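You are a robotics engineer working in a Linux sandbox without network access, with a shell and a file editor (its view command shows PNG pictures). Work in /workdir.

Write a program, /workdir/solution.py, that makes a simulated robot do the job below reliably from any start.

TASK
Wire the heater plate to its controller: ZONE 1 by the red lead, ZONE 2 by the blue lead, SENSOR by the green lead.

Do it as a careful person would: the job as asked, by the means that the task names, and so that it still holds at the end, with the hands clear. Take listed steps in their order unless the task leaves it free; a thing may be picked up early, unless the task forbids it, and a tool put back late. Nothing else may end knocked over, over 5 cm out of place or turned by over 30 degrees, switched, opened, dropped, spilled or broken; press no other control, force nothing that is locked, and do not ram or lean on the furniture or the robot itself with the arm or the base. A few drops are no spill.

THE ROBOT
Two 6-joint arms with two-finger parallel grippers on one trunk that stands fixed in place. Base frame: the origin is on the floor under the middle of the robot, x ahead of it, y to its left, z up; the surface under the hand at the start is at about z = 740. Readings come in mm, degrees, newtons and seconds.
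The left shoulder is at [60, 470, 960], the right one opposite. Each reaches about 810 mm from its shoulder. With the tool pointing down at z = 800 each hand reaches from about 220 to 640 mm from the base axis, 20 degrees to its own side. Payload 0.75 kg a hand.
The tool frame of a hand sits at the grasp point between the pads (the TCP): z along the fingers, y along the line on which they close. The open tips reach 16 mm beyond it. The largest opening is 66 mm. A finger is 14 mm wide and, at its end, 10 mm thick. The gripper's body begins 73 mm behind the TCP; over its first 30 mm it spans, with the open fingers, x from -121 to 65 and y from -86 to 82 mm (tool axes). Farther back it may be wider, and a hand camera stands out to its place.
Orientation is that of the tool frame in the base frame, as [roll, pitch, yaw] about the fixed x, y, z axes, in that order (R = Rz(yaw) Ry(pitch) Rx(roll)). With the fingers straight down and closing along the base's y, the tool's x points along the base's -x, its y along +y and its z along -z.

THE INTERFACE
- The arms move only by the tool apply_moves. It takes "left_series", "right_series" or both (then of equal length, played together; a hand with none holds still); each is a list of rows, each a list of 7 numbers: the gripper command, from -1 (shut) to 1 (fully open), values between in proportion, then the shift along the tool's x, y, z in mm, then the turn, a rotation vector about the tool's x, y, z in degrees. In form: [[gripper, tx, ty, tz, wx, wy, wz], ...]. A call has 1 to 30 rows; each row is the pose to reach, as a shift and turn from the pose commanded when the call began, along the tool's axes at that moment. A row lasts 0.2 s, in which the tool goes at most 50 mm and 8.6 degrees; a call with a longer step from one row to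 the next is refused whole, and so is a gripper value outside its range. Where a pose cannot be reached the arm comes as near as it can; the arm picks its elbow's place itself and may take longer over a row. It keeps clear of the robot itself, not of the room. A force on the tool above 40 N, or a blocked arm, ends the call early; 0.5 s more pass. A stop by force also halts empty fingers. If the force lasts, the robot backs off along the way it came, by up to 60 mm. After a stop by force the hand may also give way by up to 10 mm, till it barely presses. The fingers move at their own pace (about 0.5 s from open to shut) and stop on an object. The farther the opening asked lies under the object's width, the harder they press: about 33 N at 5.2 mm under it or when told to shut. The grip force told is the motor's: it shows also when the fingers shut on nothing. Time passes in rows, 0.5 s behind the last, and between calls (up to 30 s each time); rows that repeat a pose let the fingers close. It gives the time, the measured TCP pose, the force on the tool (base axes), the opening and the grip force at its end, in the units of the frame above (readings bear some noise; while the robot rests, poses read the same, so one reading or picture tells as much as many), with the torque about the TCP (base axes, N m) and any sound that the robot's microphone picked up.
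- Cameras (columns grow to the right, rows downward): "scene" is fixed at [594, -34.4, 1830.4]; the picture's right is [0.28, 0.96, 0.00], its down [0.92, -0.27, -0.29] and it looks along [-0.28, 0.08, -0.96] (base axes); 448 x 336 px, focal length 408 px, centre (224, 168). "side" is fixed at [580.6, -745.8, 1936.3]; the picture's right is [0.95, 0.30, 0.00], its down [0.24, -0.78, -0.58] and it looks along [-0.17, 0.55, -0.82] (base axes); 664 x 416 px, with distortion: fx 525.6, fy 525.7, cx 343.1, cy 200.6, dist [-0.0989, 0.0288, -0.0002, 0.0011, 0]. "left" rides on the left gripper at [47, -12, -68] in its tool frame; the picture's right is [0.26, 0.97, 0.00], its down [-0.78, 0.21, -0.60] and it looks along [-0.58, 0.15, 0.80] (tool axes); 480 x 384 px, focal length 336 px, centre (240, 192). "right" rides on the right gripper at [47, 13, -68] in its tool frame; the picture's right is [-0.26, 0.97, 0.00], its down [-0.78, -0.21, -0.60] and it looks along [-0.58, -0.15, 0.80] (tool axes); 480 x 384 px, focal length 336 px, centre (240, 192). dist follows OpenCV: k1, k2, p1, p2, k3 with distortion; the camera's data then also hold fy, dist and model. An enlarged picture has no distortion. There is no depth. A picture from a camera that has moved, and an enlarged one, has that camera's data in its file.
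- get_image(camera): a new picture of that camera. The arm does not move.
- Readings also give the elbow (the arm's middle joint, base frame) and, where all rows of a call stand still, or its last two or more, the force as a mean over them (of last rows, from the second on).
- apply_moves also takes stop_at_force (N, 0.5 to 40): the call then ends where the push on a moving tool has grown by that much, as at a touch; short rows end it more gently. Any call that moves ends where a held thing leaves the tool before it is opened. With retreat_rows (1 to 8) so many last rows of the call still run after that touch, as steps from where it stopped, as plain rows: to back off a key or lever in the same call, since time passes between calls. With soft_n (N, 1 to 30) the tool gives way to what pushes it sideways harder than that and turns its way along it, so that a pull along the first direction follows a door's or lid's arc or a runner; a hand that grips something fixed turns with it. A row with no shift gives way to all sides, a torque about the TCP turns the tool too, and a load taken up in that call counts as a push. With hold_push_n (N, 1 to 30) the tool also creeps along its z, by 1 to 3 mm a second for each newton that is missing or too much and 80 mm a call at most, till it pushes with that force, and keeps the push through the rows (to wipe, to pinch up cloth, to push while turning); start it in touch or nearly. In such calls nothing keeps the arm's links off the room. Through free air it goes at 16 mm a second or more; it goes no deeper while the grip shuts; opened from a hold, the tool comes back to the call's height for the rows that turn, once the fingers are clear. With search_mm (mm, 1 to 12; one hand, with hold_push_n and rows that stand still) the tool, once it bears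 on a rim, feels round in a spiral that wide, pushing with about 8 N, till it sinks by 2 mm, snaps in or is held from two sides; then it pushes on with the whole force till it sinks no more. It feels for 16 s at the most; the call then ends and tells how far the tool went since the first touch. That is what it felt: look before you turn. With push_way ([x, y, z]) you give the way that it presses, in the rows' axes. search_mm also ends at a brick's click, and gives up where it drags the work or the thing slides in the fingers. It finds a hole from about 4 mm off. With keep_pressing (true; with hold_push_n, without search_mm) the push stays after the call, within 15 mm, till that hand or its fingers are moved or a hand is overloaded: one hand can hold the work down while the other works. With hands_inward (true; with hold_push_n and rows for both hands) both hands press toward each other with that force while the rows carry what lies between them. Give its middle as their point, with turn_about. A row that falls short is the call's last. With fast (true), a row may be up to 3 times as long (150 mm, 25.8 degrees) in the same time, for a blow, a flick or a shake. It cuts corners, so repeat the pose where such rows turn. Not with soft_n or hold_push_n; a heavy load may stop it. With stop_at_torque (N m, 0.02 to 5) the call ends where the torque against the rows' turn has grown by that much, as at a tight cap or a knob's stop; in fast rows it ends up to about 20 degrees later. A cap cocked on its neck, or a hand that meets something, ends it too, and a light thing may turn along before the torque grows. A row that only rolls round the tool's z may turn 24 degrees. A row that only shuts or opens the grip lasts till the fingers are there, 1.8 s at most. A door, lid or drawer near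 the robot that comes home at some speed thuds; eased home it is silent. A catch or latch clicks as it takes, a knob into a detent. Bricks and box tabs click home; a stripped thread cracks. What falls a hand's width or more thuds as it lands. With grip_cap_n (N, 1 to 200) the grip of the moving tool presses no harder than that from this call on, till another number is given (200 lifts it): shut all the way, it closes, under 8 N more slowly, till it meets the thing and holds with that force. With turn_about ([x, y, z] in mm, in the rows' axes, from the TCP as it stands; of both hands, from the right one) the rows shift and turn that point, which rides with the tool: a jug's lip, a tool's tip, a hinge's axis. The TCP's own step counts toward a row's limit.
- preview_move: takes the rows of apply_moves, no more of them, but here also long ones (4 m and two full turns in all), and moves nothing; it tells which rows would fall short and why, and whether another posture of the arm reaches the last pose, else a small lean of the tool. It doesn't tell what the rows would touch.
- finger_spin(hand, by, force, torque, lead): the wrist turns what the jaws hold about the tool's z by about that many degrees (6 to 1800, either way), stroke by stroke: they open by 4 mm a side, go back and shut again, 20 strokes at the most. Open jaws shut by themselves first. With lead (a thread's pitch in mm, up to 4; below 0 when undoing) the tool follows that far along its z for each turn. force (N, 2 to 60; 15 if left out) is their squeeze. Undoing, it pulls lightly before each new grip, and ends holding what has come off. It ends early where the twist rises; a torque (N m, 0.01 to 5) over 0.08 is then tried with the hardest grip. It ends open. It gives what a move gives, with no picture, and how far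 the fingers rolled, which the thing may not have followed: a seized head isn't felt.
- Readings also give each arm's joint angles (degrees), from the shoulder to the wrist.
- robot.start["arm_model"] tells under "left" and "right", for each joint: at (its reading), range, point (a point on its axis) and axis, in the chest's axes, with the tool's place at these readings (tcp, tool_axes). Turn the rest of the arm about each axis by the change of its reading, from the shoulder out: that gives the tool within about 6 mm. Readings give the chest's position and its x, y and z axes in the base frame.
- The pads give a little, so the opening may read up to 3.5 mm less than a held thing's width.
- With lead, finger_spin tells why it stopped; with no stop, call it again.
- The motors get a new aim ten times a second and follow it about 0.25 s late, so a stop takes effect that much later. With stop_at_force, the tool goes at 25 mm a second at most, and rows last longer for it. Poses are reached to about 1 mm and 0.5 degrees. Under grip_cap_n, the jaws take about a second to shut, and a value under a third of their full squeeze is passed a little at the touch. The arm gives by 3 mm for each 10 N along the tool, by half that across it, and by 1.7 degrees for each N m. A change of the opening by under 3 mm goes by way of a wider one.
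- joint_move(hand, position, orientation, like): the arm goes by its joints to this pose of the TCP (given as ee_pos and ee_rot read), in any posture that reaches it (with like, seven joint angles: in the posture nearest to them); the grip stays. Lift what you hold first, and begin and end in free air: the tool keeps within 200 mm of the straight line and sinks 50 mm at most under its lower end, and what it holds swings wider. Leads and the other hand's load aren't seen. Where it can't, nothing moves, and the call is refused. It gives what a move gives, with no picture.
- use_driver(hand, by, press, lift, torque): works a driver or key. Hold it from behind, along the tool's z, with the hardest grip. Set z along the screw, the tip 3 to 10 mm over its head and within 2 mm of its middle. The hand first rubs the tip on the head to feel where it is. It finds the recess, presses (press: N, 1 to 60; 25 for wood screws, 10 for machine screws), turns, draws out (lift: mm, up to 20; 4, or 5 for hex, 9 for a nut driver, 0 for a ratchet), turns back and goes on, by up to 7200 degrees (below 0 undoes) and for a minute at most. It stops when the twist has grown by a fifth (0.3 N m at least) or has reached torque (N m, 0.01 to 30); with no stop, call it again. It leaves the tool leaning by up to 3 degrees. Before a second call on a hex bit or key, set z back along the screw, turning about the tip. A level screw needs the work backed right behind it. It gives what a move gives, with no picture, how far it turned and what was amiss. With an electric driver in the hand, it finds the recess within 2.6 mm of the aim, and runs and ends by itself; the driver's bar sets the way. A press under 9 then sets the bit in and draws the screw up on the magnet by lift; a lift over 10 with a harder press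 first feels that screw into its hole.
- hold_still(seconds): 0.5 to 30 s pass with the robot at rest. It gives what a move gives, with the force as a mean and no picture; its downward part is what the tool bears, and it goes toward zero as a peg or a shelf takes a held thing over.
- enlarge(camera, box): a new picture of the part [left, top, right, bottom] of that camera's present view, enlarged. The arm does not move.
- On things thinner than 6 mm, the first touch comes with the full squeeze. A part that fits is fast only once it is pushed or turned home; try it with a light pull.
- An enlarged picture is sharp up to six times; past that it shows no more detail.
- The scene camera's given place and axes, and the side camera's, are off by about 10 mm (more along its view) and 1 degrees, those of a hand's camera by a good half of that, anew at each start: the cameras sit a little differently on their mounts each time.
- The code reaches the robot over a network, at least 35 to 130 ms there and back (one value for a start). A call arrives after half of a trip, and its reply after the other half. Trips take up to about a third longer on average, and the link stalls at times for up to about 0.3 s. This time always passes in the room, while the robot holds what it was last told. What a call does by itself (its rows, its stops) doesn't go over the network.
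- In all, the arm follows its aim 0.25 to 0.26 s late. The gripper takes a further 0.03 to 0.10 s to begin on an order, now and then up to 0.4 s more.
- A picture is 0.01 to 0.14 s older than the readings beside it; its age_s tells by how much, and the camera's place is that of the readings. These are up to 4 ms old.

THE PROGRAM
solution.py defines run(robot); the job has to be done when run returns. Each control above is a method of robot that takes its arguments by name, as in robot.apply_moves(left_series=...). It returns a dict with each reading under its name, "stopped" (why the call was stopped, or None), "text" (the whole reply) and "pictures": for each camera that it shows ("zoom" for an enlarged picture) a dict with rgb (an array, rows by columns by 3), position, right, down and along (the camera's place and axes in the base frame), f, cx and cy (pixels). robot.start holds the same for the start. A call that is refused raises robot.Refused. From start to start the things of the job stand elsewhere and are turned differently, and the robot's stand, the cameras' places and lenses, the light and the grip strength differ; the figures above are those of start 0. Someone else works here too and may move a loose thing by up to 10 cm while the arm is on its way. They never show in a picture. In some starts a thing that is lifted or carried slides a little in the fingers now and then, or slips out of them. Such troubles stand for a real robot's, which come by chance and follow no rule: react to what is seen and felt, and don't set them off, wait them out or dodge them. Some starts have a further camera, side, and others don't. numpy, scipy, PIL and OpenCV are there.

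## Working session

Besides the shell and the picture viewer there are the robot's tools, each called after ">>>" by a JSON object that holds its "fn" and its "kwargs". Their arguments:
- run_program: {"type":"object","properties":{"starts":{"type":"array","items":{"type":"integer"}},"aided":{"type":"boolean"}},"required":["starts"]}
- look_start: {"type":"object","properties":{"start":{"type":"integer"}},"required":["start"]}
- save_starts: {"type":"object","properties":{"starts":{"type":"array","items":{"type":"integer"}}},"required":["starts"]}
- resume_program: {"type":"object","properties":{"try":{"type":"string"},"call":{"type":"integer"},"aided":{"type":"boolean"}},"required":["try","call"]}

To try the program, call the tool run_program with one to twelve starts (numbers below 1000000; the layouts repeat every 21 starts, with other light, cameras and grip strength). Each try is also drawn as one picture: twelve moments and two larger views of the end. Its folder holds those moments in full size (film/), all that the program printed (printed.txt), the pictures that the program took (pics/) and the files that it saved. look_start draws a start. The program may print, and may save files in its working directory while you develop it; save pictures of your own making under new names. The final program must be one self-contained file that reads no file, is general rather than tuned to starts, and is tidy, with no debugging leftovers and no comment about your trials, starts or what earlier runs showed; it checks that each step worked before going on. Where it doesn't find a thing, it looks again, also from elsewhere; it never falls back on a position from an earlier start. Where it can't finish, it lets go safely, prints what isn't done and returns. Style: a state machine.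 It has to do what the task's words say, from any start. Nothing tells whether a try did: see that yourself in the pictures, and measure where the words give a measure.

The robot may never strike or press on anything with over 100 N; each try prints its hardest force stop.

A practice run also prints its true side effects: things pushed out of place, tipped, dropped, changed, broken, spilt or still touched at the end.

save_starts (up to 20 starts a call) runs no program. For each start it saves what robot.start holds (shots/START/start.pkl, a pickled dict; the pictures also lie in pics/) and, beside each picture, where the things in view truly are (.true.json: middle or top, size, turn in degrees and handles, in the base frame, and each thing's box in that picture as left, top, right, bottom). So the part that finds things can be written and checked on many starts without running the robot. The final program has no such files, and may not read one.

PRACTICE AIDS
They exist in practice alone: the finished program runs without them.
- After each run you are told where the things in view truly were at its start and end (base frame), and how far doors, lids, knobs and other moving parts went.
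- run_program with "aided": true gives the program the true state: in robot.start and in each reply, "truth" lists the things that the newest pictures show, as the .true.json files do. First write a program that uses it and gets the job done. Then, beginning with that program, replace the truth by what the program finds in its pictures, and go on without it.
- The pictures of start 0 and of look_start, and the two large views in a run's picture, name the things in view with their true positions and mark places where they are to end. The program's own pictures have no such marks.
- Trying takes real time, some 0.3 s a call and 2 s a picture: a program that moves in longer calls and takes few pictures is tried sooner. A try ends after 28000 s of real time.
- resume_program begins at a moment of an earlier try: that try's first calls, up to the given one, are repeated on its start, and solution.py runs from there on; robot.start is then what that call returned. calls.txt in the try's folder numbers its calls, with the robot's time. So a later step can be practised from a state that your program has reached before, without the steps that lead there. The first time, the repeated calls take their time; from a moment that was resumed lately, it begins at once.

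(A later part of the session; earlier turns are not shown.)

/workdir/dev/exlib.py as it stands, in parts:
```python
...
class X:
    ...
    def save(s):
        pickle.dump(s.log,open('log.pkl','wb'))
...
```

>>> {"fn": "run_program", "kwargs": {"starts": [112,113,114,115,116,117,118,119,120,121,122,123]}}

```text
start 112: the program ran to its end; ended at 417 s after 288 calls; force stops 0; side effects: none; picture: runs/037_start112/film.png
truly, at the start (base frame, mm): red lead middle [435.0, 39.0, 744.0]; red plug middle [453.0, 314.0, 749.0], turned -35.0 degrees; red plug middle [496.0, -230.0, 749.0], turned -135.0 degrees; blue lead middle [270.0, 154.0, 744.0]; blue plug middle [313.0, 427.0, 749.0], turned -38.0 degrees; blue plug middle [305.0, -116.0, 749.0], turned -136.0 degrees; green lead middle [292.0, 16.0, 745.0]; green plug middle [293.0, 292.0, 749.0], turned -28.0 degrees; green plug middle [343.0, -249.0, 749.0], turned -132.0 degrees; heater plate middle [589.0, -48.0, 781.0], turned -84.0 degrees
truly, at the end (base frame, mm): red lead middle [442.0, 109.0, 770.0]; red plug middle [554.0, 318.0, 785.0], turned -111.0 degrees; red plug middle [470.0, -122.0, 785.0], turned -88.0 degrees; blue lead middle [364.0, 155.0, 761.0]; blue plug middle [531.0, 261.0, 785.0], turned -112.0 degrees; blue plug middle [457.0, 0.0, 785.0], turned -84.0 degrees; green lead middle [352.0, 88.0, 765.0]; green plug middle [508.0, 203.0, 785.0], turned -111.0 degrees; green plug middle [463.0, -62.0, 785.0], turned -84.0 degrees; heat controller middle [616.0, 227.0, 805.0], turned -112.0 degrees

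start 113: the program ran to its end; ended at 469 s after 325 calls; force stops 0; side effects: none; picture: runs/037_start113/film.png
truly, at the start (base frame, mm): red lead middle [490.0, 57.0, 744.0]; red plug middle [577.0, 319.0, 749.0], turned -50.0 degrees; red plug middle [481.0, -218.0, 749.0], turned -150.0 degrees; blue lead middle [344.0, 20.0, 744.0]; blue plug middle [373.0, 295.0, 749.0], turned -36.0 degrees; blue plug middle [402.0, -250.0, 749.0], turned -136.0 degrees; green lead middle [319.0, -134.0, 744.0]; green plug middle [313.0, 144.0, 749.0], turned -27.0 degrees; green plug middle [413.0, -392.0, 749.0], turned -129.0 degrees; heat controller middle [638.0, 97.0, 805.0], turned -70.0 degrees
truly, at the end (base frame, mm): red lead middle [428.0, -95.0, 762.0]; red plug middle [531.0, 123.0, 785.0], turned -70.0 degrees; red plug middle [547.0, -273.0, 785.0], turned -84.0 degrees; blue lead middle [399.0, -59.0, 765.0]; blue plug middle [553.0, 65.0, 785.0], turned -70.0 degrees; blue plug middle [533.0, -150.0, 785.0], turned -83.0 degrees; green lead middle [414.0, -121.0, 767.0]; green plug middle [574.0, 7.0, 785.0], turned -69.0 degrees; green plug middle [540.0, -212.0, 784.0], turned -84.0 degrees

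start 114: the program ran to its end; ended at 438 s after 300 calls; force stops 0; side effects: none; picture: runs/037_start114/film.png
truly, at the start (base frame, mm): red lead middle [449.0, -63.0, 745.0]; red plug middle [452.0, 217.0, 749.0], turned -31.0 degrees; red plug middle [533.0, -321.0, 749.0], turned -131.0 degrees; blue lead middle [337.0, -50.0, 744.0]; blue plug middle [377.0, 223.0, 749.0], turned -40.0 degrees; blue plug middle [377.0, -323.0, 749.0], turned -140.0 degrees; green lead middle [234.0, -28.0, 744.0]; green plug middle [267.0, 245.0, 749.0], turned -39.0 degrees; green plug middle [279.0, -300.0, 749.0], turned -139.0 degrees; heat controller middle [585.0, 116.0, 805.0], turned -80.0 degrees; heater plate middle [578.0, -148.0, 781.0], turned -92.0 degrees
truly, at the end (base frame, mm): red lead middle [347.0, -34.0, 763.0]; red plug middle [484.0, 161.0, 785.0], turned -80.0 degrees; red plug middle [449.0, -206.0, 785.0], turned -92.0 degrees; blue lead middle [328.0, 7.0, 763.0]; blue plug middle [495.0, 100.0, 785.0], turned -80.0 degrees; blue plug middle [454.0, -82.0, 785.0], turned -92.0 degrees; green lead middle [332.0, -42.0, 768.0]; green plug middle [506.0, 39.0, 785.0], turned -81.0 degrees; green plug middle [452.0, -143.0, 785.0], turned -92.0 degrees; heater plate middle [578.0, -148.0, 781.0], turned -92.0 degrees; heat controller middle [585.0, 116.0, 805.0], turned -80.0 degrees

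start 115: the program ran to its end; ended at 589 s after 386 calls; force stops 0; side effects: none; picture: runs/037_start115/film.png
truly, at the start (base frame, mm): red lead middle [446.0, -90.0, 744.0]; red plug middle [456.0, 185.0, 749.0], turned -34.0 degrees; red plug middle [514.0, -358.0, 749.0], turned -134.0 degrees; blue lead middle [316.0, 108.0, 744.0]; blue plug middle [372.0, 378.0, 749.0], turned -44.0 degrees; blue plug middle [339.0, -166.0, 749.0], turned -143.0 degrees; green lead middle [261.0, -73.0, 744.0]; green plug middle [283.0, 202.0, 749.0], turned -36.0 degrees; green plug middle [317.0, -342.0, 749.0], turned -136.0 degrees; heat controller middle [607.0, 166.0, 805.0], turned -87.0 degrees; heater plate middle [599.0, -77.0, 781.0], turned -90.0 degrees
truly, at the end (base frame, mm): red lead middle [372.0, 45.0, 761.0]; red plug middle [511.0, 222.0, 784.0], turned -88.0 degrees; red plug middle [473.0, -138.0, 785.0], turned -90.0 degrees; blue lead middle [347.0, 80.0, 764.0]; blue plug middle [515.0, 161.0, 785.0], turned -87.0 degrees; blue plug middle [473.0, -14.0, 785.0], turned -90.0 degrees; green lead middle [349.0, 21.0, 767.0]; green plug middle [519.0, 99.0, 785.0], turned -88.0 degrees; green plug middle [473.0, -76.0, 785.0], turned -90.0 degrees; heat controller middle [607.0, 166.0, 805.0], turned -87.0 degrees

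start 116: the program ran to its end; ended at 439 s after 309 calls; force stops 0; side effects: none; picture: runs/037_start116/film.png
truly, at the start (base frame, mm): red lead middle [439.0, 131.0, 743.0]; red plug middle [464.0, 403.0, 749.0], turned -42.0 degrees; red plug middle [446.0, -143.0, 749.0], turned -142.0 degrees; blue lead middle [387.0, 50.0, 744.0]; blue plug middle [427.0, 323.0, 750.0], turned -40.0 degrees; blue plug middle [427.0, -223.0, 749.0], turned -140.0 degrees; green lead middle [305.0, 96.0, 744.0]; green plug middle [346.0, 368.0, 749.0], turned -40.0 degrees; green plug middle [342.0, -177.0, 749.0], turned -140.0 degrees; heat controller middle [626.0, 238.0, 805.0], turned -83.0 degrees
truly, at the end (base frame, mm): red lead middle [483.0, 54.0, 762.0]; red plug middle [528.0, 289.0, 784.0], turned -83.0 degrees; red plug middle [621.0, -148.0, 785.0], turned -93.0 degrees; blue lead middle [444.0, 75.0, 762.0]; blue plug middle [534.0, 227.0, 785.0], turned -83.0 degrees; blue plug middle [626.0, -24.0, 785.0], turned -92.0 degrees; green lead middle [446.0, 19.0, 763.0]; green plug middle [542.0, 166.0, 785.0], turned -83.0 degrees; green plug middle [624.0, -86.0, 784.0], turned -91.0 degrees; heat controller middle [626.0, 238.0, 805.0], turned -83.0 degrees

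start 117: the program ran to its end; ended at 484 s after 322 calls; force stops 0; side effects: none; picture: runs/037_start117/film.png
truly, at the start (base frame, mm): red lead middle [480.0, 221.0, 743.0]; red plug middle [530.0, 492.0, 749.0], turned -44.0 degrees; red plug middle [495.0, -53.0, 749.0], turned -144.0 degrees; blue lead middle [468.0, 134.0, 748.0]; blue plug middle [475.0, 413.0, 750.0], turned -32.0 degrees; blue plug middle [547.0, -127.0, 749.0], turned -132.0 degrees; green lead middle [301.0, 95.0, 744.0]; green plug middle [340.0, 368.0, 749.0], turned -40.0 degrees; green plug middle [340.0, -178.0, 749.0], turned -140.0 degrees; heat controller middle [635.0, 306.0, 805.0], turned -73.0 degrees; heater plate middle [730.0, -49.0, 781.0], turned -100.0 degrees
truly, at the end (base frame, mm): red lead middle [459.0, 109.0, 762.0]; red plug middle [529.0, 338.0, 785.0], turned -73.0 degrees; red plug middle [595.0, -87.0, 785.0], turned -99.0 degrees; blue lead middle [444.0, 123.0, 763.0]; blue plug middle [547.0, 279.0, 785.0], turned -73.0 degrees; blue plug middle [616.0, 35.0, 785.0], turned -99.0 degrees; green lead middle [445.0, 81.0, 764.0]; green plug middle [566.0, 220.0, 784.0], turned -74.0 degrees; green plug middle [606.0, -26.0, 785.0], turned -100.0 degrees; heat controller middle [635.0, 306.0, 805.0], turned -73.0 degrees

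start 118: the program ran to its end; ended at 403 s after 266 calls; force stops 0; side effects: none; picture: runs/037_start118/film.png
truly, at the start (base frame, mm): red lead middle [367.0, 154.0, 744.0]; red plug middle [430.0, 423.0, 749.0], turned -45.0 degrees; red plug middle [382.0, -121.0, 749.0], turned -145.0 degrees; blue lead middle [262.0, 184.0, 744.0]; blue plug middle [287.0, 458.0, 749.0], turned -37.0 degrees; blue plug middle [315.0, -87.0, 749.0], turned -137.0 degrees; green lead middle [248.0, 108.0, 744.0]; green plug middle [294.0, 379.0, 750.0], turned -42.0 degrees; green plug middle [281.0, -166.0, 749.0], turned -141.0 degrees; heat controller middle [615.0, 217.0, 805.0], turned -87.0 degrees; heater plate middle [658.0, -62.0, 781.0], turned -64.0 degrees
truly, at the end (base frame, mm): red lead middle [477.0, 35.0, 769.0]; red plug middle [520.0, 272.0, 785.0], turned -84.0 degrees; red plug middle [572.0, -173.0, 785.0], turned -65.0 degrees; blue lead middle [394.0, 39.0, 761.0]; blue plug middle [524.0, 212.0, 785.0], turned -87.0 degrees; blue plug middle [517.0, -62.0, 784.0], turned -63.0 degrees; green lead middle [402.0, -2.0, 763.0]; green plug middle [527.0, 150.0, 785.0], turned -88.0 degrees; green plug middle [544.0, -118.0, 784.0], turned -62.0 degrees; heat controller middle [615.0, 217.0, 805.0], turned -87.0 degrees

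start 119: the program ran to its end; ended at 583 s after 406 calls; force stops 2, the hardest at 40 N; side effects: none; picture: runs/037_start119/film.png
truly, at the start (base frame, mm): red lead middle [366.0, 174.0, 746.0]; red plug middle [337.0, 447.0, 749.0], turned -29.0 degrees; red plug middle [442.0, -89.0, 749.0], turned -129.0 degrees; blue lead middle [337.0, 100.0, 744.0]; blue plug middle [377.0, 373.0, 749.0], turned -40.0 degrees; blue plug middle [377.0, -173.0, 749.0], turned -140.0 degrees; green lead middle [248.0, 104.0, 744.0]; green plug middle [307.0, 373.0, 749.0], turned -44.0 degrees; green plug middle [268.0, -171.0, 749.0], turned -144.0 degrees; heater plate middle [701.0, -34.0, 781.0], turned -109.0 degrees
truly, at the end (base frame, mm): red lead middle [444.0, 155.0, 763.0]; red plug middle [549.0, 337.0, 785.0], turned -107.0 degrees; red plug middle [560.0, -53.0, 784.0], turned -104.0 degrees; blue lead middle [426.0, 180.0, 763.0]; blue plug middle [531.0, 277.0, 785.0], turned -107.0 degrees; blue plug middle [601.0, 65.0, 785.0], turned -108.0 degrees; green lead middle [407.0, 121.0, 765.0]; green plug middle [512.0, 218.0, 785.0], turned -107.0 degrees; green plug middle [581.0, 6.0, 785.0], turned -109.0 degrees; heat controller middle [618.0, 251.0, 805.0], turned -107.0 degrees

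start 120: the program ran to its end; ended at 484 s after 323 calls; force stops 0; side effects: none; picture: runs/037_start120/film.png
truly, at the start (base frame, mm): red lead middle [502.0, 73.0, 744.0]; red plug middle [542.0, 346.0, 749.0], turned -40.0 degrees; red plug middle [541.0, -200.0, 749.0], turned -140.0 degrees; blue lead middle [387.0, 0.0, 744.0]; blue plug middle [427.0, 273.0, 749.0], turned -40.0 degrees; blue plug middle [427.0, -273.0, 749.0], turned -140.0 degrees; green lead middle [289.0, 26.0, 744.0]; green plug middle [323.0, 300.0, 749.0], turned -39.0 degrees; green plug middle [333.0, -246.0, 749.0], turned -139.0 degrees; heat controller middle [634.0, 177.0, 805.0], turned -107.0 degrees
truly, at the end (base frame, mm): red lead middle [470.0, 75.0, 760.0]; red plug middle [564.0, 263.0, 785.0], turned -106.0 degrees; red plug middle [577.0, -138.0, 785.0], turned -95.0 degrees; blue lead middle [425.0, 98.0, 763.0]; blue plug middle [546.0, 203.0, 785.0], turned -106.0 degrees; blue plug middle [586.0, -14.0, 785.0], turned -94.0 degrees; green lead middle [414.0, 39.0, 762.0]; green plug middle [528.0, 144.0, 785.0], turned -106.0 degrees; green plug middle [580.0, -76.0, 785.0], turned -94.0 degrees; heat controller middle [634.0, 177.0, 805.0], turned -107.0 degrees

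start 121: the program ran to its end; ended at 519 s after 334 calls; force stops 1, the hardest at 40 N; side effects: none; picture: runs/037_start121/film.png
truly, at the start (base frame, mm): red lead middle [388.0, 0.0, 744.0]; red plug middle [412.0, 274.0, 749.0], turned -37.0 degrees; red plug middle [442.0, -271.0, 749.0], turned -137.0 degrees; blue lead middle [456.0, -140.0, 747.0]; blue plug middle [481.0, 135.0, 749.0], turned -37.0 degrees; blue plug middle [507.0, -411.0, 749.0], turned -137.0 degrees; green lead middle [280.0, -46.0, 744.0]; green plug middle [341.0, 222.0, 749.0], turned -45.0 degrees; green plug middle [297.0, -321.0, 749.0], turned -145.0 degrees; heat controller middle [620.0, 78.0, 805.0], turned -90.0 degrees; heater plate middle [644.0, -193.0, 781.0], turned -81.0 degrees
truly, at the end (base frame, mm): red lead middle [432.0, -74.0, 760.0]; red plug middle [528.0, 139.0, 785.0], turned -89.0 degrees; red plug middle [529.0, -274.0, 785.0], turned -81.0 degrees; blue lead middle [377.0, -44.0, 762.0]; blue plug middle [528.0, 78.0, 785.0], turned -90.0 degrees; blue plug middle [509.0, -152.0, 785.0], turned -81.0 degrees; green lead middle [381.0, -106.0, 765.0]; green plug middle [528.0, 16.0, 785.0], turned -90.0 degrees; green plug middle [519.0, -213.0, 785.0], turned -80.0 degrees; heater plate middle [644.0, -193.0, 781.0], turned -81.0 degrees

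start 122: the program ran to its end; ended at 503 s after 338 calls; force stops 0; side effects: none; picture: runs/037_start122/film.png
truly, at the start (base frame, mm): red lead middle [354.0, 174.0, 744.0]; red plug middle [346.0, 449.0, 749.0], turned -30.0 degrees; red plug middle [439.0, -89.0, 749.0], turned -130.0 degrees; blue lead middle [434.0, -75.0, 747.0]; blue plug middle [434.0, 202.0, 749.0], turned -31.0 degrees; blue plug middle [523.0, -336.0, 749.0], turned -131.0 degrees; green lead middle [292.0, 77.0, 744.0]; green plug middle [364.0, 343.0, 750.0], turned -47.0 degrees; green plug middle [298.0, -198.0, 749.0], turned -147.0 degrees; heat controller middle [616.0, 195.0, 805.0], turned -93.0 degrees; heater plate middle [603.0, -70.0, 781.0], turned -90.0 degrees
truly, at the end (base frame, mm): red lead middle [396.0, 75.0, 760.0]; red plug middle [528.0, 261.0, 785.0], turned -93.0 degrees; red plug middle [476.0, -131.0, 785.0], turned -90.0 degrees; blue lead middle [357.0, 106.0, 762.0]; blue plug middle [525.0, 199.0, 785.0], turned -93.0 degrees; blue plug middle [477.0, -8.0, 785.0], turned -89.0 degrees; green lead middle [355.0, 47.0, 765.0]; green plug middle [522.0, 137.0, 784.0], turned -94.0 degrees; green plug middle [477.0, -69.0, 784.0], turned -89.0 degrees; heat controller middle [616.0, 195.0, 805.0], turned -93.0 degrees

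start 123: the program ran to its end; ended at 504 s after 339 calls; force stops 0; side effects: none; picture: runs/037_start123/film.png
truly, at the start (base frame, mm): red lead middle [367.0, 127.0, 744.0]; red plug middle [446.0, 391.0, 749.0], turned -49.0 degrees; red plug middle [366.0, -149.0, 749.0], turned -148.0 degrees; blue lead middle [397.0, -72.0, 744.0]; blue plug middle [441.0, 200.0, 749.0], turned -41.0 degrees; blue plug middle [432.0, -345.0, 749.0], turned -141.0 degrees; green lead middle [243.0, -11.0, 744.0]; green plug middle [299.0, 259.0, 749.0], turned -44.0 degrees; green plug middle [265.0, -286.0, 749.0], turned -144.0 degrees
truly, at the end (base frame, mm): red lead middle [473.0, 27.0, 761.0]; red plug middle [560.0, 226.0, 785.0], turned -108.0 degrees; red plug middle [543.0, -204.0, 785.0], turned -97.0 degrees; blue lead middle [475.0, 113.0, 768.0]; blue plug middle [540.0, 168.0, 785.0], turned -109.0 degrees; blue plug middle [558.0, -80.0, 784.0], turned -97.0 degrees; green lead middle [398.0, -4.0, 762.0]; green plug middle [520.0, 109.0, 785.0], turned -109.0 degrees; green plug middle [551.0, -142.0, 785.0], turned -97.0 degrees
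```

```bash
cd /workdir/runs; ls 037_start119 037_start119/film; head -c 1200 037_start119/calls.txt; for d in 037_*; do echo $d $(grep -c -i snap $d/calls.txt) $(grep -c -i thud $d/calls.txt) $(grep -c -i "left the tool" $d/calls.txt) $(grep -c -i "pop" $d/calls.txt) "$(cat $d/printed.txt)"; done
```

```text
037_start119:
calls.txt
film
film.png
pics
printed.txt
solution.py

037_start119/film:
00_0s.png
01_31s.png
02_61s.png
03_92s.png
04_116s.png
05_149s.png
06_186s.png
07_232s.png
08_292s.png
09_384s.png
10_484s.png
11_583s.png
1 9.3 s apply_moves
2 11.9 s apply_moves
3 15.1 s apply_moves
4 15.1 s get_image
5 21.1 s apply_moves
6 24.9 s apply_moves
7 24.9 s get_image
8 30.9 s apply_moves
9 30.9 s get_image
10 34.9 s apply_moves
11 35.0 s get_image
12 40.2 s apply_moves
13 40.2 s get_image
14 47.2 s apply_moves
15 49.0 s apply_moves
16 49.1 s get_image
17 54.7 s apply_moves
18 54.7 s get_image
19 60.6 s apply_moves
20 60.7 s get_image
21 68.1 s apply_moves
22 68.1 s get_image
23 71.0 s apply_moves
24 71.0 s get_image
25 74.2 s apply_moves
26 77.0 s apply_moves
27 77.1 s get_image
28 80.0 s apply_moves
29 80.1 s get_image
30 83.3 s apply_moves
31 87.0 s apply_moves
32 87.0 s get_image
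33 88.5 s apply_moves
34 90.9 s apply_moves
35 90.9 s get_image
36 92.1 s apply_moves
37 93.9 s apply_moves
38 93.9 s get_image
39 95.0 s apply_moves
40 95.0 s get_image
41 96.5 s apply_moves
42 96.5 s get_image
43 97.6 s apply_moves
44 98.9 s apply_moves
45 99.0 s get_image
46 103.9 s apply_moves
47 103.9 s get_image
48 107.5 s apply_moves
49 107.5 s get_image
50 110.3 s apply_moves
51 110.3 s get_image
52 111.7 s apply_moves
53 112.4 s apply_moves
54 113.2 s apply_moves
55 113.9 s apply_moves
56 114.7 s apply_moves
57 115.5 037_start112 0 0 0 0 
037_start113 0 0 0 0 
037_start114 0 0 0 0 
037_start115 0 0 0 0 
037_start116 0 0 0 0 
037_start117 0 0 0 0 
037_start118 0 0 0 0 
037_start119 0 0 0 0 
037_start120 0 0 0 0 
037_start121 0 0 0 0 
037_start122 0 0 0 0 
037_start123 0 0 0 0 
```

View /workdir/runs/037_start119/film.png

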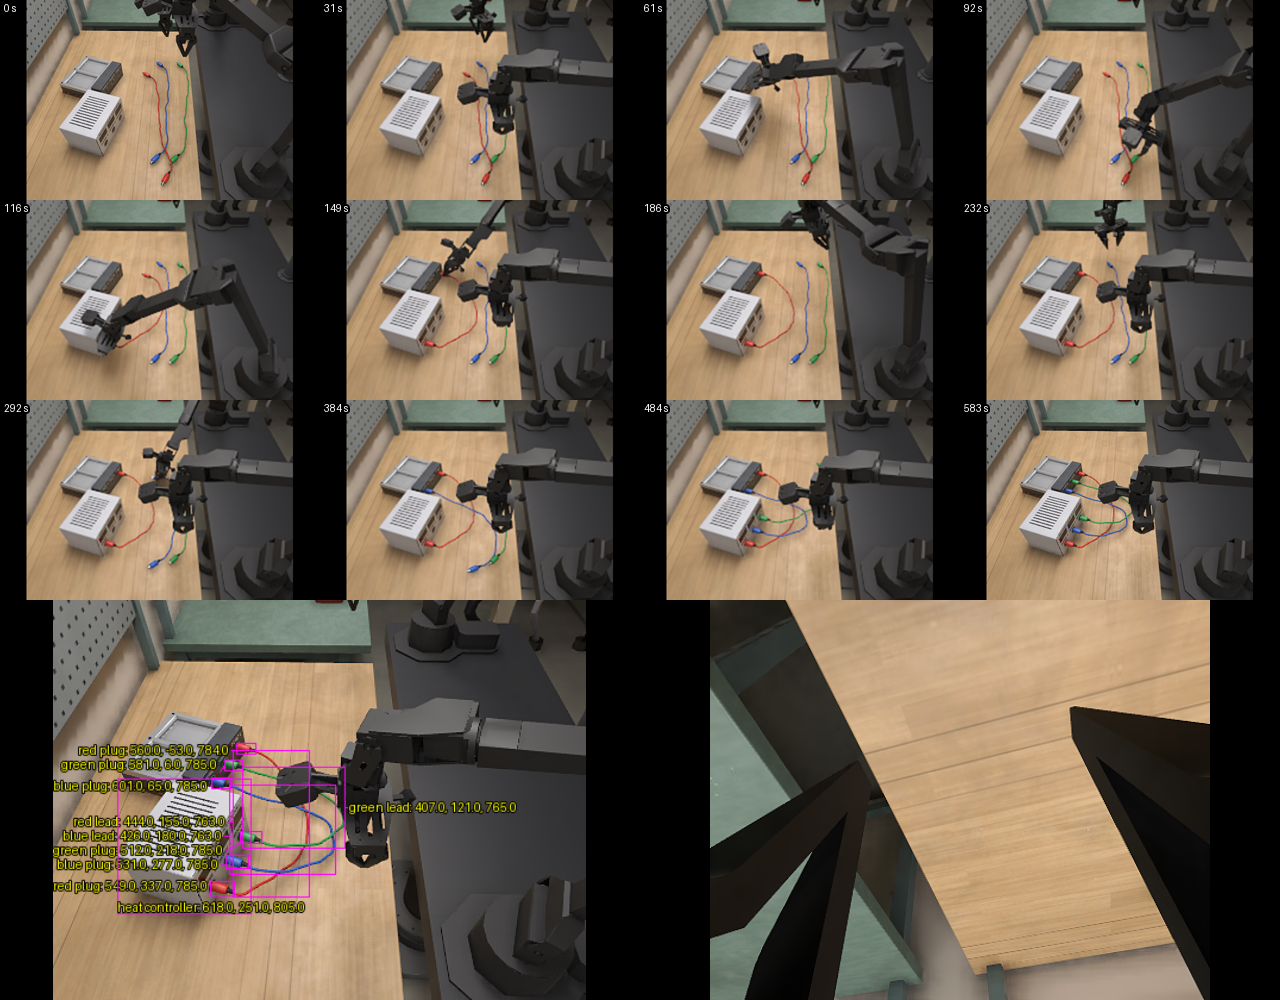

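```bash
cd /workdir/dev; cat > last.py <<'E'
"""the last left and right pictures of each run: last.py 037"""
import sys,glob,os,numpy as np
from PIL import Image,ImageDraw
ds=sorted(glob.glob(f'/workdir/runs/{sys.argv[1]}*')); W,H=320,256
im=Image.new('RGB',(6*W,H*((len(ds)+2)//3)))
for i,d in enumerate(ds):
    for k,h in enumerate(('left','right')):
        f=sorted(glob.glob(f'{d}/pics/*_{h}.png'),key=lambda f:int(os.path.basename(f).split('_')[0]))[-1]
        p=Image.open(f).convert('RGB').rotate(180).resize((W,H),Image.LANCZOS); ImageDraw.Draw(p).text((3,3),d.split('_')[-1]+' '+h,fill=(255,255,0))
        im.paste(p,((i%3*2+k)*W,i//3*H))
im.save('v.png')
E
python3 last.py 037
```

```text
(no output)
```

View /workdir/dev/v.png

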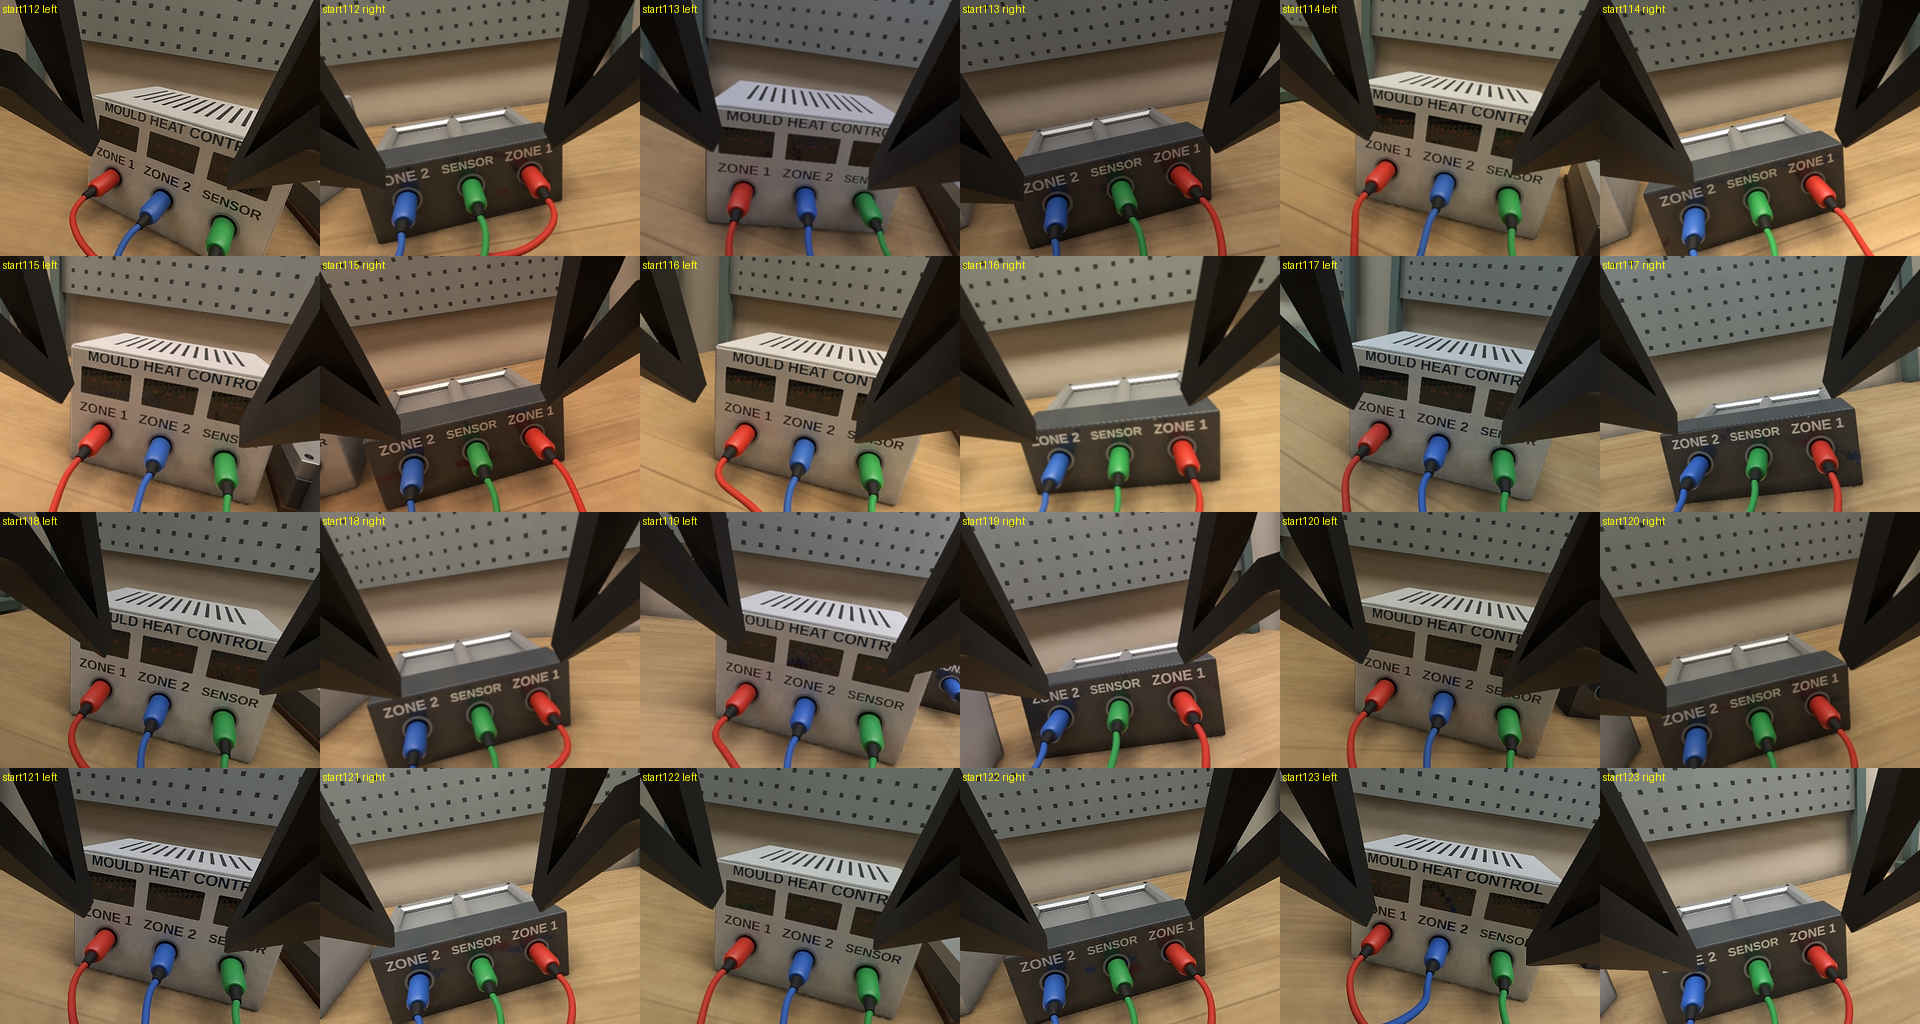

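```bash
cd /workdir; cmp solution.py dev/final_v2.py && echo same; wc -l solution.py; ls; ls dev | head -100; grep -n "open(\|pickle\|truth\|imwrite\|\.save(" solution.py
```

```text
same
1850 solution.py
dev
pics
runs
shots
solution.py
start0
an.py
arm.py
arm0.py
bak1
bak2
bak3
bak4
bak5
bak6
be.py
build.sh
dbg.py
e40.py
e41.py
ed.py
edge.py
ex1.py
ex2.py
ex3.py
ex4.py
ex5.py
ex6.py
ex7.py
ex8.py
exlib.py
face.py
final_v1.py
final_v2.py
fing.py
fing2.py
force.py
force2.py
geo.py
gs.py
hand.py
jo.pkl
jo_data.py
jo_fit.py
jo_pool.py
jo_sim.py
kin.py
last.py
lay.pkl
lay.py
lg.sh
lr.py
m_left_0.png
m_right_0.png
m_scene_0.png
m_scene_12.png
main.py
mont.py
mv.py
pics.py
pl.pkl
pl.py
pl2.py
plan.py
plug.py
pool.pkl
pu.py
pu.txt
rc.pkl
rc.py
rect.py
rp.py
seg.sh
shim.py
show.py
t1.py
t10.py
t11.py
t12.py
t13.py
t14.py
t15.py
t16.py
t17.py
t18.py
t19.py
t2.py
t20.py
t21.py
t22.py
t23.py
t24.py
t25.py
t3.py
t30.py
t31.py
t32.py
t33.py
t34.py
t35.py
t36.py
t4.py
t40.py
t41.py
t42.py
t43.py
```

>>> {"fn": "run_program", "kwargs": {"starts": [124,125,126,127,128,129,130,131,132,133,134,135]}}

```text
start 124: the program ran to its end; ended at 469 s after 338 calls; force stops 1, the hardest at 40 N; side effects: none; picture: runs/038_start124/film.png
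truly, at the start (base frame, mm): red lead middle [369.0, 151.0, 744.0]; red plug middle [383.0, 426.0, 749.0], turned -35.0 degrees; red plug middle [434.0, -117.0, 749.0], turned -135.0 degrees; blue lead middle [337.0, 50.0, 744.0]; blue plug middle [376.0, 323.0, 749.0], turned -40.0 degrees; blue plug middle [377.0, -223.0, 749.0], turned -140.0 degrees; green lead middle [226.0, 82.0, 744.0]; green plug middle [272.0, 354.0, 749.0], turned -41.0 degrees; green plug middle [259.0, -191.0, 749.0], turned -141.0 degrees; heat controller middle [610.0, 244.0, 805.0], turned -90.0 degrees; heater plate middle [651.0, -97.0, 781.0], turned -107.0 degrees
truly, at the end (base frame, mm): red lead middle [412.0, 104.0, 760.0]; red plug middle [517.0, 305.0, 784.0], turned -89.0 degrees; red plug middle [513.0, -120.0, 785.0], turned -107.0 degrees; blue lead middle [407.0, 129.0, 766.0]; blue plug middle [518.0, 244.0, 785.0], turned -90.0 degrees; blue plug middle [549.0, -1.0, 785.0], turned -105.0 degrees; green lead middle [382.0, 68.0, 764.0]; green plug middle [519.0, 182.0, 784.0], turned -91.0 degrees; green plug middle [531.0, -60.0, 785.0], turned -107.0 degrees; heat controller middle [610.0, 244.0, 805.0], turned -90.0 degrees

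start 125: the program ran to its end; ended at 506 s after 333 calls; force stops 0; side effects: none; picture: runs/038_start125/film.png
truly, at the start (base frame, mm): red lead middle [361.0, 79.0, 744.0]; red plug middle [421.0, 348.0, 749.0], turned -44.0 degrees; red plug middle [379.0, -196.0, 749.0], turned -144.0 degrees; blue lead middle [400.0, -24.0, 748.0]; blue plug middle [463.0, 246.0, 749.0], turned -45.0 degrees; blue plug middle [418.0, -298.0, 749.0], turned -145.0 degrees; green lead middle [239.0, 9.0, 744.0]; green plug middle [278.0, 281.0, 749.0], turned -40.0 degrees; green plug middle [278.0, -264.0, 749.0], turned -140.0 degrees; heat controller middle [608.0, 128.0, 805.0], turned -92.0 degrees
truly, at the end (base frame, mm): red lead middle [393.0, 16.0, 761.0]; red plug middle [519.0, 194.0, 785.0], turned -92.0 degrees; red plug middle [506.0, -164.0, 784.0], turned -104.0 degrees; blue lead middle [395.0, 3.0, 766.0]; blue plug middle [517.0, 131.0, 785.0], turned -91.0 degrees; blue plug middle [537.0, -44.0, 785.0], turned -104.0 degrees; green lead middle [371.0, -11.0, 767.0]; green plug middle [515.0, 70.0, 785.0], turned -93.0 degrees; green plug middle [521.0, -105.0, 786.0], turned -105.0 degrees; heat controller middle [608.0, 128.0, 805.0], turned -92.0 degrees

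start 126: the program ran to its end; ended at 478 s after 316 calls; force stops 0; side effects: none; picture: runs/038_start126/film.png
truly, at the start (base frame, mm): red lead middle [464.0, 121.0, 744.0]; red plug middle [530.0, 389.0, 749.0], turned -46.0 degrees; red plug middle [475.0, -154.0, 749.0], turned -146.0 degrees; blue lead middle [299.0, 73.0, 744.0]; blue plug middle [342.0, 346.0, 749.0], turned -41.0 degrees; blue plug middle [335.0, -200.0, 749.0], turned -141.0 degrees; green lead middle [353.0, -79.0, 748.0]; green plug middle [435.0, 186.0, 749.0], turned -48.0 degrees; green plug middle [358.0, -354.0, 749.0], turned -148.0 degrees; heat controller middle [583.0, 199.0, 805.0], turned -78.0 degrees
truly, at the end (base frame, mm): red lead middle [408.0, 34.0, 763.0]; red plug middle [481.0, 240.0, 784.0], turned -78.0 degrees; red plug middle [559.0, -152.0, 785.0], turned -92.0 degrees; blue lead middle [395.0, 30.0, 761.0]; blue plug middle [494.0, 179.0, 784.0], turned -78.0 degrees; blue plug middle [566.0, -29.0, 785.0], turned -93.0 degrees; green lead middle [396.0, 3.0, 763.0]; green plug middle [508.0, 119.0, 785.0], turned 102.0 degrees; green plug middle [563.0, -90.0, 785.0], turned -94.0 degrees; heat controller middle [583.0, 199.0, 805.0], turned -78.0 degrees

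start 127: the program ran to its end; ended at 519 s after 352 calls; force stops 0; side effects: none; picture: runs/038_start127/film.png
truly, at the start (base frame, mm): red lead middle [510.0, 40.0, 744.0]; red plug middle [591.0, 303.0, 749.0], turned -49.0 degrees; red plug middle [506.0, -236.0, 749.0], turned -149.0 degrees; blue lead middle [328.0, 44.0, 744.0]; blue plug middle [399.0, 310.0, 749.0], turned -47.0 degrees; blue plug middle [335.0, -232.0, 749.0], turned -147.0 degrees; green lead middle [237.0, -39.0, 744.0]; green plug middle [270.0, 235.0, 749.0], turned -39.0 degrees; green plug middle [282.0, -311.0, 749.0], turned -139.0 degrees
truly, at the end (base frame, mm): red lead middle [469.0, -24.0, 762.0]; red plug middle [543.0, 192.0, 785.0], turned -93.0 degrees; red plug middle [564.0, -257.0, 785.0], turned -104.0 degrees; blue lead middle [428.0, -1.0, 761.0]; blue plug middle [539.0, 131.0, 784.0], turned -95.0 degrees; blue plug middle [592.0, -136.0, 784.0], turned -102.0 degrees; green lead middle [418.0, -63.0, 764.0]; green plug middle [535.0, 69.0, 785.0], turned -94.0 degrees; green plug middle [578.0, -197.0, 785.0], turned -102.0 degrees

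start 128: the program ran to its end; ended at 403 s after 273 calls; force stops 0; side effects: none; picture: runs/038_start128/film.png
truly, at the start (base frame, mm): red lead middle [427.0, -19.0, 744.0]; red plug middle [454.0, 255.0, 749.0], turned -37.0 degrees; red plug middle [479.0, -290.0, 749.0], turned -137.0 degrees; blue lead middle [337.0, 50.0, 744.0]; blue plug middle [377.0, 323.0, 749.0], turned -40.0 degrees; blue plug middle [377.0, -223.0, 749.0], turned -140.0 degrees; green lead middle [248.0, 80.0, 744.0]; green plug middle [285.0, 353.0, 749.0], turned -40.0 degrees; green plug middle [290.0, -192.0, 749.0], turned -139.0 degrees; heater plate middle [583.0, -44.0, 781.0], turned -86.0 degrees
truly, at the end (base frame, mm): red lead middle [393.0, 85.0, 760.0]; red plug middle [538.0, 282.0, 785.0], turned -85.0 degrees; red plug middle [460.0, -114.0, 784.0], turned -87.0 degrees; blue lead middle [356.0, 126.0, 763.0]; blue plug middle [543.0, 221.0, 785.0], turned -85.0 degrees; blue plug middle [452.0, 10.0, 785.0], turned -86.0 degrees; green lead middle [361.0, 66.0, 769.0]; green plug middle [548.0, 159.0, 785.0], turned -86.0 degrees; green plug middle [456.0, -52.0, 785.0], turned -85.0 degrees; heat controller middle [634.0, 228.0, 805.0], turned -85.0 degrees

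start 129: the program ran to its end; ended at 531 s after 346 calls; force stops 0; side effects: none; picture: runs/038_start129/film.png
truly, at the start (base frame, mm): red lead middle [428.0, 109.0, 744.0]; red plug middle [454.0, 383.0, 749.0], turned -37.0 degrees; red plug middle [480.0, -162.0, 749.0], turned -137.0 degrees; blue lead middle [383.0, 18.0, 744.0]; blue plug middle [458.0, 282.0, 750.0], turned -48.0 degrees; blue plug middle [385.0, -258.0, 749.0], turned -148.0 degrees; green lead middle [252.0, 23.0, 744.0]; green plug middle [262.0, 299.0, 749.0], turned -34.0 degrees; green plug middle [319.0, -244.0, 749.0], turned -134.0 degrees; heater plate middle [660.0, -44.0, 781.0], turned -76.0 degrees
truly, at the end (base frame, mm): red lead middle [443.0, 67.0, 762.0]; red plug middle [505.0, 303.0, 785.0], turned -77.0 degrees; red plug middle [552.0, -134.0, 785.0], turned -77.0 degrees; blue lead middle [383.0, 91.0, 762.0]; blue plug middle [518.0, 242.0, 785.0], turned -76.0 degrees; blue plug middle [523.0, -14.0, 785.0], turned -76.0 degrees; green lead middle [397.0, 29.0, 764.0]; green plug middle [533.0, 183.0, 785.0], turned -78.0 degrees; green plug middle [537.0, -74.0, 784.0], turned -76.0 degrees; heat controller middle [608.0, 263.0, 805.0], turned -77.0 degrees

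start 130: the program ran to its end; ended at 500 s after 334 calls; force stops 0; side effects: none; picture: runs/038_start130/film.png
truly, at the start (base frame, mm): red lead middle [412.0, 12.0, 744.0]; red plug middle [446.0, 285.0, 750.0], turned -39.0 degrees; red plug middle [458.0, -260.0, 749.0], turned -139.0 degrees; blue lead middle [437.0, 86.0, 744.0]; blue plug middle [439.0, 362.0, 749.0], turned -32.0 degrees; blue plug middle [513.0, -179.0, 749.0], turned -132.0 degrees; green lead middle [260.0, 25.0, 744.0]; green plug middle [299.0, 298.0, 749.0], turned -40.0 degrees; green plug middle [299.0, -248.0, 749.0], turned -140.0 degrees; heat controller middle [580.0, 190.0, 805.0], turned -82.0 degrees
truly, at the end (base frame, mm): red lead middle [455.0, 8.0, 762.0]; red plug middle [480.0, 238.0, 784.0], turned -80.0 degrees; red plug middle [582.0, -198.0, 785.0], turned -80.0 degrees; blue lead middle [432.0, 77.0, 762.0]; blue plug middle [489.0, 178.0, 785.0], turned -83.0 degrees; blue plug middle [559.0, -76.0, 785.0], turned -79.0 degrees; green lead middle [398.0, -40.0, 762.0]; green plug middle [497.0, 116.0, 785.0], turned -83.0 degrees; green plug middle [570.0, -137.0, 785.0], turned -79.0 degrees; heat controller middle [580.0, 190.0, 805.0], turned -82.0 degrees

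start 131: the program ran to its end; ended at 673 s after 444 calls; force stops 0; side effects: none; picture: runs/038_start131/film.png
truly, at the start (base frame, mm): red lead middle [307.0, 210.0, 744.0]; red plug middle [287.0, 485.0, 749.0], turned -28.0 degrees; red plug middle [404.0, -48.0, 749.0], turned -128.0 degrees; blue lead middle [393.0, 0.0, 744.0]; blue plug middle [466.0, 266.0, 749.0], turned -47.0 degrees; blue plug middle [397.0, -275.0, 749.0], turned -147.0 degrees; green lead middle [258.0, 117.0, 744.0]; green plug middle [317.0, 386.0, 750.0], turned -44.0 degrees; green plug middle [278.0, -158.0, 749.0], turned -144.0 degrees; heat controller middle [629.0, 289.0, 805.0], turned -71.0 degrees; heater plate middle [685.0, -74.0, 781.0], turned -120.0 degrees
truly, at the end (base frame, mm): red lead middle [421.0, 118.0, 760.0]; red plug middle [523.0, 317.0, 784.0], turned -70.0 degrees; red plug middle [545.0, -66.0, 785.0], turned -118.0 degrees; blue lead middle [450.0, 143.0, 772.0]; blue plug middle [605.0, 42.0, 785.0], turned -119.0 degrees; blue plug middle [542.0, 258.0, 785.0], turned -70.0 degrees; green lead middle [429.0, 101.0, 769.0]; green plug middle [563.0, 201.0, 785.0], turned -73.0 degrees; green plug middle [576.0, -12.0, 785.0], turned -119.0 degrees; heat controller middle [629.0, 289.0, 805.0], turned -71.0 degrees

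start 132: the program ran to its end; ended at 443 s after 294 calls; force stops 0; side effects: none; picture: runs/038_start132/film.png
truly, at the start (base frame, mm): red lead middle [412.0, 169.0, 744.0]; red plug middle [455.0, 442.0, 749.0], turned -41.0 degrees; red plug middle [448.0, -104.0, 749.0], turned -141.0 degrees; blue lead middle [370.0, 36.0, 744.0]; blue plug middle [442.0, 302.0, 750.0], turned -47.0 degrees; blue plug middle [376.0, -239.0, 749.0], turned -147.0 degrees; green lead middle [265.0, 123.0, 744.0]; green plug middle [320.0, 394.0, 749.0], turned -43.0 degrees; green plug middle [289.0, -151.0, 749.0], turned -143.0 degrees; heater plate middle [620.0, 0.0, 781.0], turned -82.0 degrees; heat controller middle [607.0, 272.0, 805.0], turned -114.0 degrees
truly, at the end (base frame, mm): red lead middle [456.0, 153.0, 769.0]; red plug middle [547.0, 365.0, 785.0], turned -110.0 degrees; red plug middle [503.0, -79.0, 785.0], turned -84.0 degrees; blue lead middle [374.0, 191.0, 761.0]; blue plug middle [523.0, 309.0, 784.0], turned -114.0 degrees; blue plug middle [486.0, 43.0, 785.0], turned -81.0 degrees; green lead middle [364.0, 131.0, 764.0]; green plug middle [497.0, 253.0, 784.0], turned -114.0 degrees; green plug middle [494.0, -18.0, 784.0], turned -80.0 degrees; heat controller middle [607.0, 272.0, 805.0], turned -114.0 degrees

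start 133: the program ran to its end; ended at 407 s after 276 calls; force stops 0; side effects: none; picture: runs/038_start133/film.png
truly, at the start (base frame, mm): red lead middle [435.0, 39.0, 744.0]; red plug middle [452.0, 314.0, 749.0], turned -35.0 degrees; red plug middle [496.0, -229.0, 749.0], turned -135.0 degrees; blue lead middle [270.0, 154.0, 744.0]; blue plug middle [313.0, 427.0, 749.0], turned -38.0 degrees; blue plug middle [305.0, -115.0, 749.0], turned -136.0 degrees; green lead middle [292.0, 16.0, 745.0]; green plug middle [293.0, 292.0, 749.0], turned -28.0 degrees; green plug middle [343.0, -249.0, 749.0], turned -132.0 degrees; heater plate middle [589.0, -48.0, 781.0], turned -84.0 degrees
truly, at the end (base frame, mm): red lead middle [442.0, 109.0, 770.0]; red plug middle [554.0, 318.0, 785.0], turned -111.0 degrees; red plug middle [470.0, -122.0, 785.0], turned -88.0 degrees; blue lead middle [363.0, 155.0, 762.0]; blue plug middle [530.0, 261.0, 785.0], turned -112.0 degrees; blue plug middle [456.0, 0.0, 785.0], turned -84.0 degrees; green lead middle [352.0, 88.0, 767.0]; green plug middle [508.0, 203.0, 785.0], turned -111.0 degrees; green plug middle [464.0, -61.0, 785.0], turned -84.0 degrees; heat controller middle [616.0, 227.0, 805.0], turned -112.0 degrees

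start 134: the program ran to its end; ended at 487 s after 339 calls; force stops 0; side effects: none; picture: runs/038_start134/film.png
truly, at the start (base frame, mm): red lead middle [490.0, 57.0, 744.0]; red plug middle [577.0, 319.0, 749.0], turned -50.0 degrees; red plug middle [481.0, -218.0, 749.0], turned -150.0 degrees; blue lead middle [344.0, 20.0, 744.0]; blue plug middle [373.0, 295.0, 749.0], turned -36.0 degrees; blue plug middle [402.0, -250.0, 749.0], turned -136.0 degrees; green lead middle [319.0, -134.0, 744.0]; green plug middle [313.0, 144.0, 749.0], turned -27.0 degrees; green plug middle [413.0, -392.0, 749.0], turned -129.0 degrees; heat controller middle [638.0, 97.0, 805.0], turned -70.0 degrees
truly, at the end (base frame, mm): red lead middle [428.0, -94.0, 762.0]; red plug middle [531.0, 124.0, 785.0], turned -71.0 degrees; red plug middle [547.0, -273.0, 785.0], turned -84.0 degrees; blue lead middle [399.0, -58.0, 764.0]; blue plug middle [553.0, 65.0, 785.0], turned -70.0 degrees; blue plug middle [534.0, -150.0, 785.0], turned -84.0 degrees; green lead middle [415.0, -122.0, 766.0]; green plug middle [574.0, 7.0, 785.0], turned -70.0 degrees; green plug middle [541.0, -212.0, 785.0], turned -84.0 degrees

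start 135: the program ran to its end; ended at 461 s after 329 calls; force stops 0; side effects: none; picture: runs/038_start135/film.png
truly, at the start (base frame, mm): red lead middle [449.0, -63.0, 745.0]; red plug middle [452.0, 217.0, 749.0], turned -31.0 degrees; red plug middle [533.0, -321.0, 749.0], turned -131.0 degrees; blue lead middle [337.0, -50.0, 744.0]; blue plug middle [377.0, 223.0, 749.0], turned -40.0 degrees; blue plug middle [377.0, -323.0, 749.0], turned -140.0 degrees; green lead middle [234.0, -28.0, 744.0]; green plug middle [267.0, 245.0, 749.0], turned -39.0 degrees; green plug middle [279.0, -300.0, 749.0], turned -139.0 degrees; heat controller middle [585.0, 116.0, 805.0], turned -80.0 degrees; heater plate middle [578.0, -148.0, 781.0], turned -92.0 degrees
truly, at the end (base frame, mm): red lead middle [348.0, -34.0, 764.0]; red plug middle [485.0, 161.0, 785.0], turned -80.0 degrees; red plug middle [449.0, -206.0, 785.0], turned -91.0 degrees; blue lead middle [328.0, 9.0, 763.0]; blue plug middle [495.0, 100.0, 785.0], turned -80.0 degrees; blue plug middle [454.0, -82.0, 785.0], turned -91.0 degrees; green lead middle [332.0, -44.0, 769.0]; green plug middle [505.0, 39.0, 785.0], turned -80.0 degrees; green plug middle [450.0, -144.0, 785.0], turned -91.0 degrees; heater plate middle [578.0, -148.0, 781.0], turned -92.0 degrees; heat controller middle [585.0, 116.0, 805.0], turned -80.0 degrees
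```

```bash
cd /workdir; cat dev/last.py; for d in runs/038_start*; do echo "$d: [$(cat $d/printed.txt)]"; done; cd dev; python3 last.py 038; ls -la v.png
```

```text
"""the last left and right pictures of each run: last.py 037"""
import sys,glob,os,numpy as np
from PIL import Image,ImageDraw
ds=sorted(glob.glob(f'/workdir/runs/{sys.argv[1]}*')); W,H=320,256
im=Image.new('RGB',(6*W,H*((len(ds)+2)//3)))
for i,d in enumerate(ds):
    for k,h in enumerate(('left','right')):
        f=sorted(glob.glob(f'{d}/pics/*_{h}.png'),key=lambda f:int(os.path.basename(f).split('_')[0]))[-1]
        p=Image.open(f).convert('RGB').rotate(180).resize((W,H),Image.LANCZOS); ImageDraw.Draw(p).text((3,3),d.split('_')[-1]+' '+h,fill=(255,255,0))
        im.paste(p,((i%3*2+k)*W,i//3*H))
im.save('v.png')
runs/038_start124: []
runs/038_start125: []
runs/038_start126: []
runs/038_start127: []
runs/038_start128: []
runs/038_start129: []
runs/038_start130: []
runs/038_start131: []
runs/038_start132: []
runs/038_start133: []
runs/038_start134: []
runs/038_start135: []
-rw-r--r-- 1 agent agent 2621896 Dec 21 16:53 v.png
```

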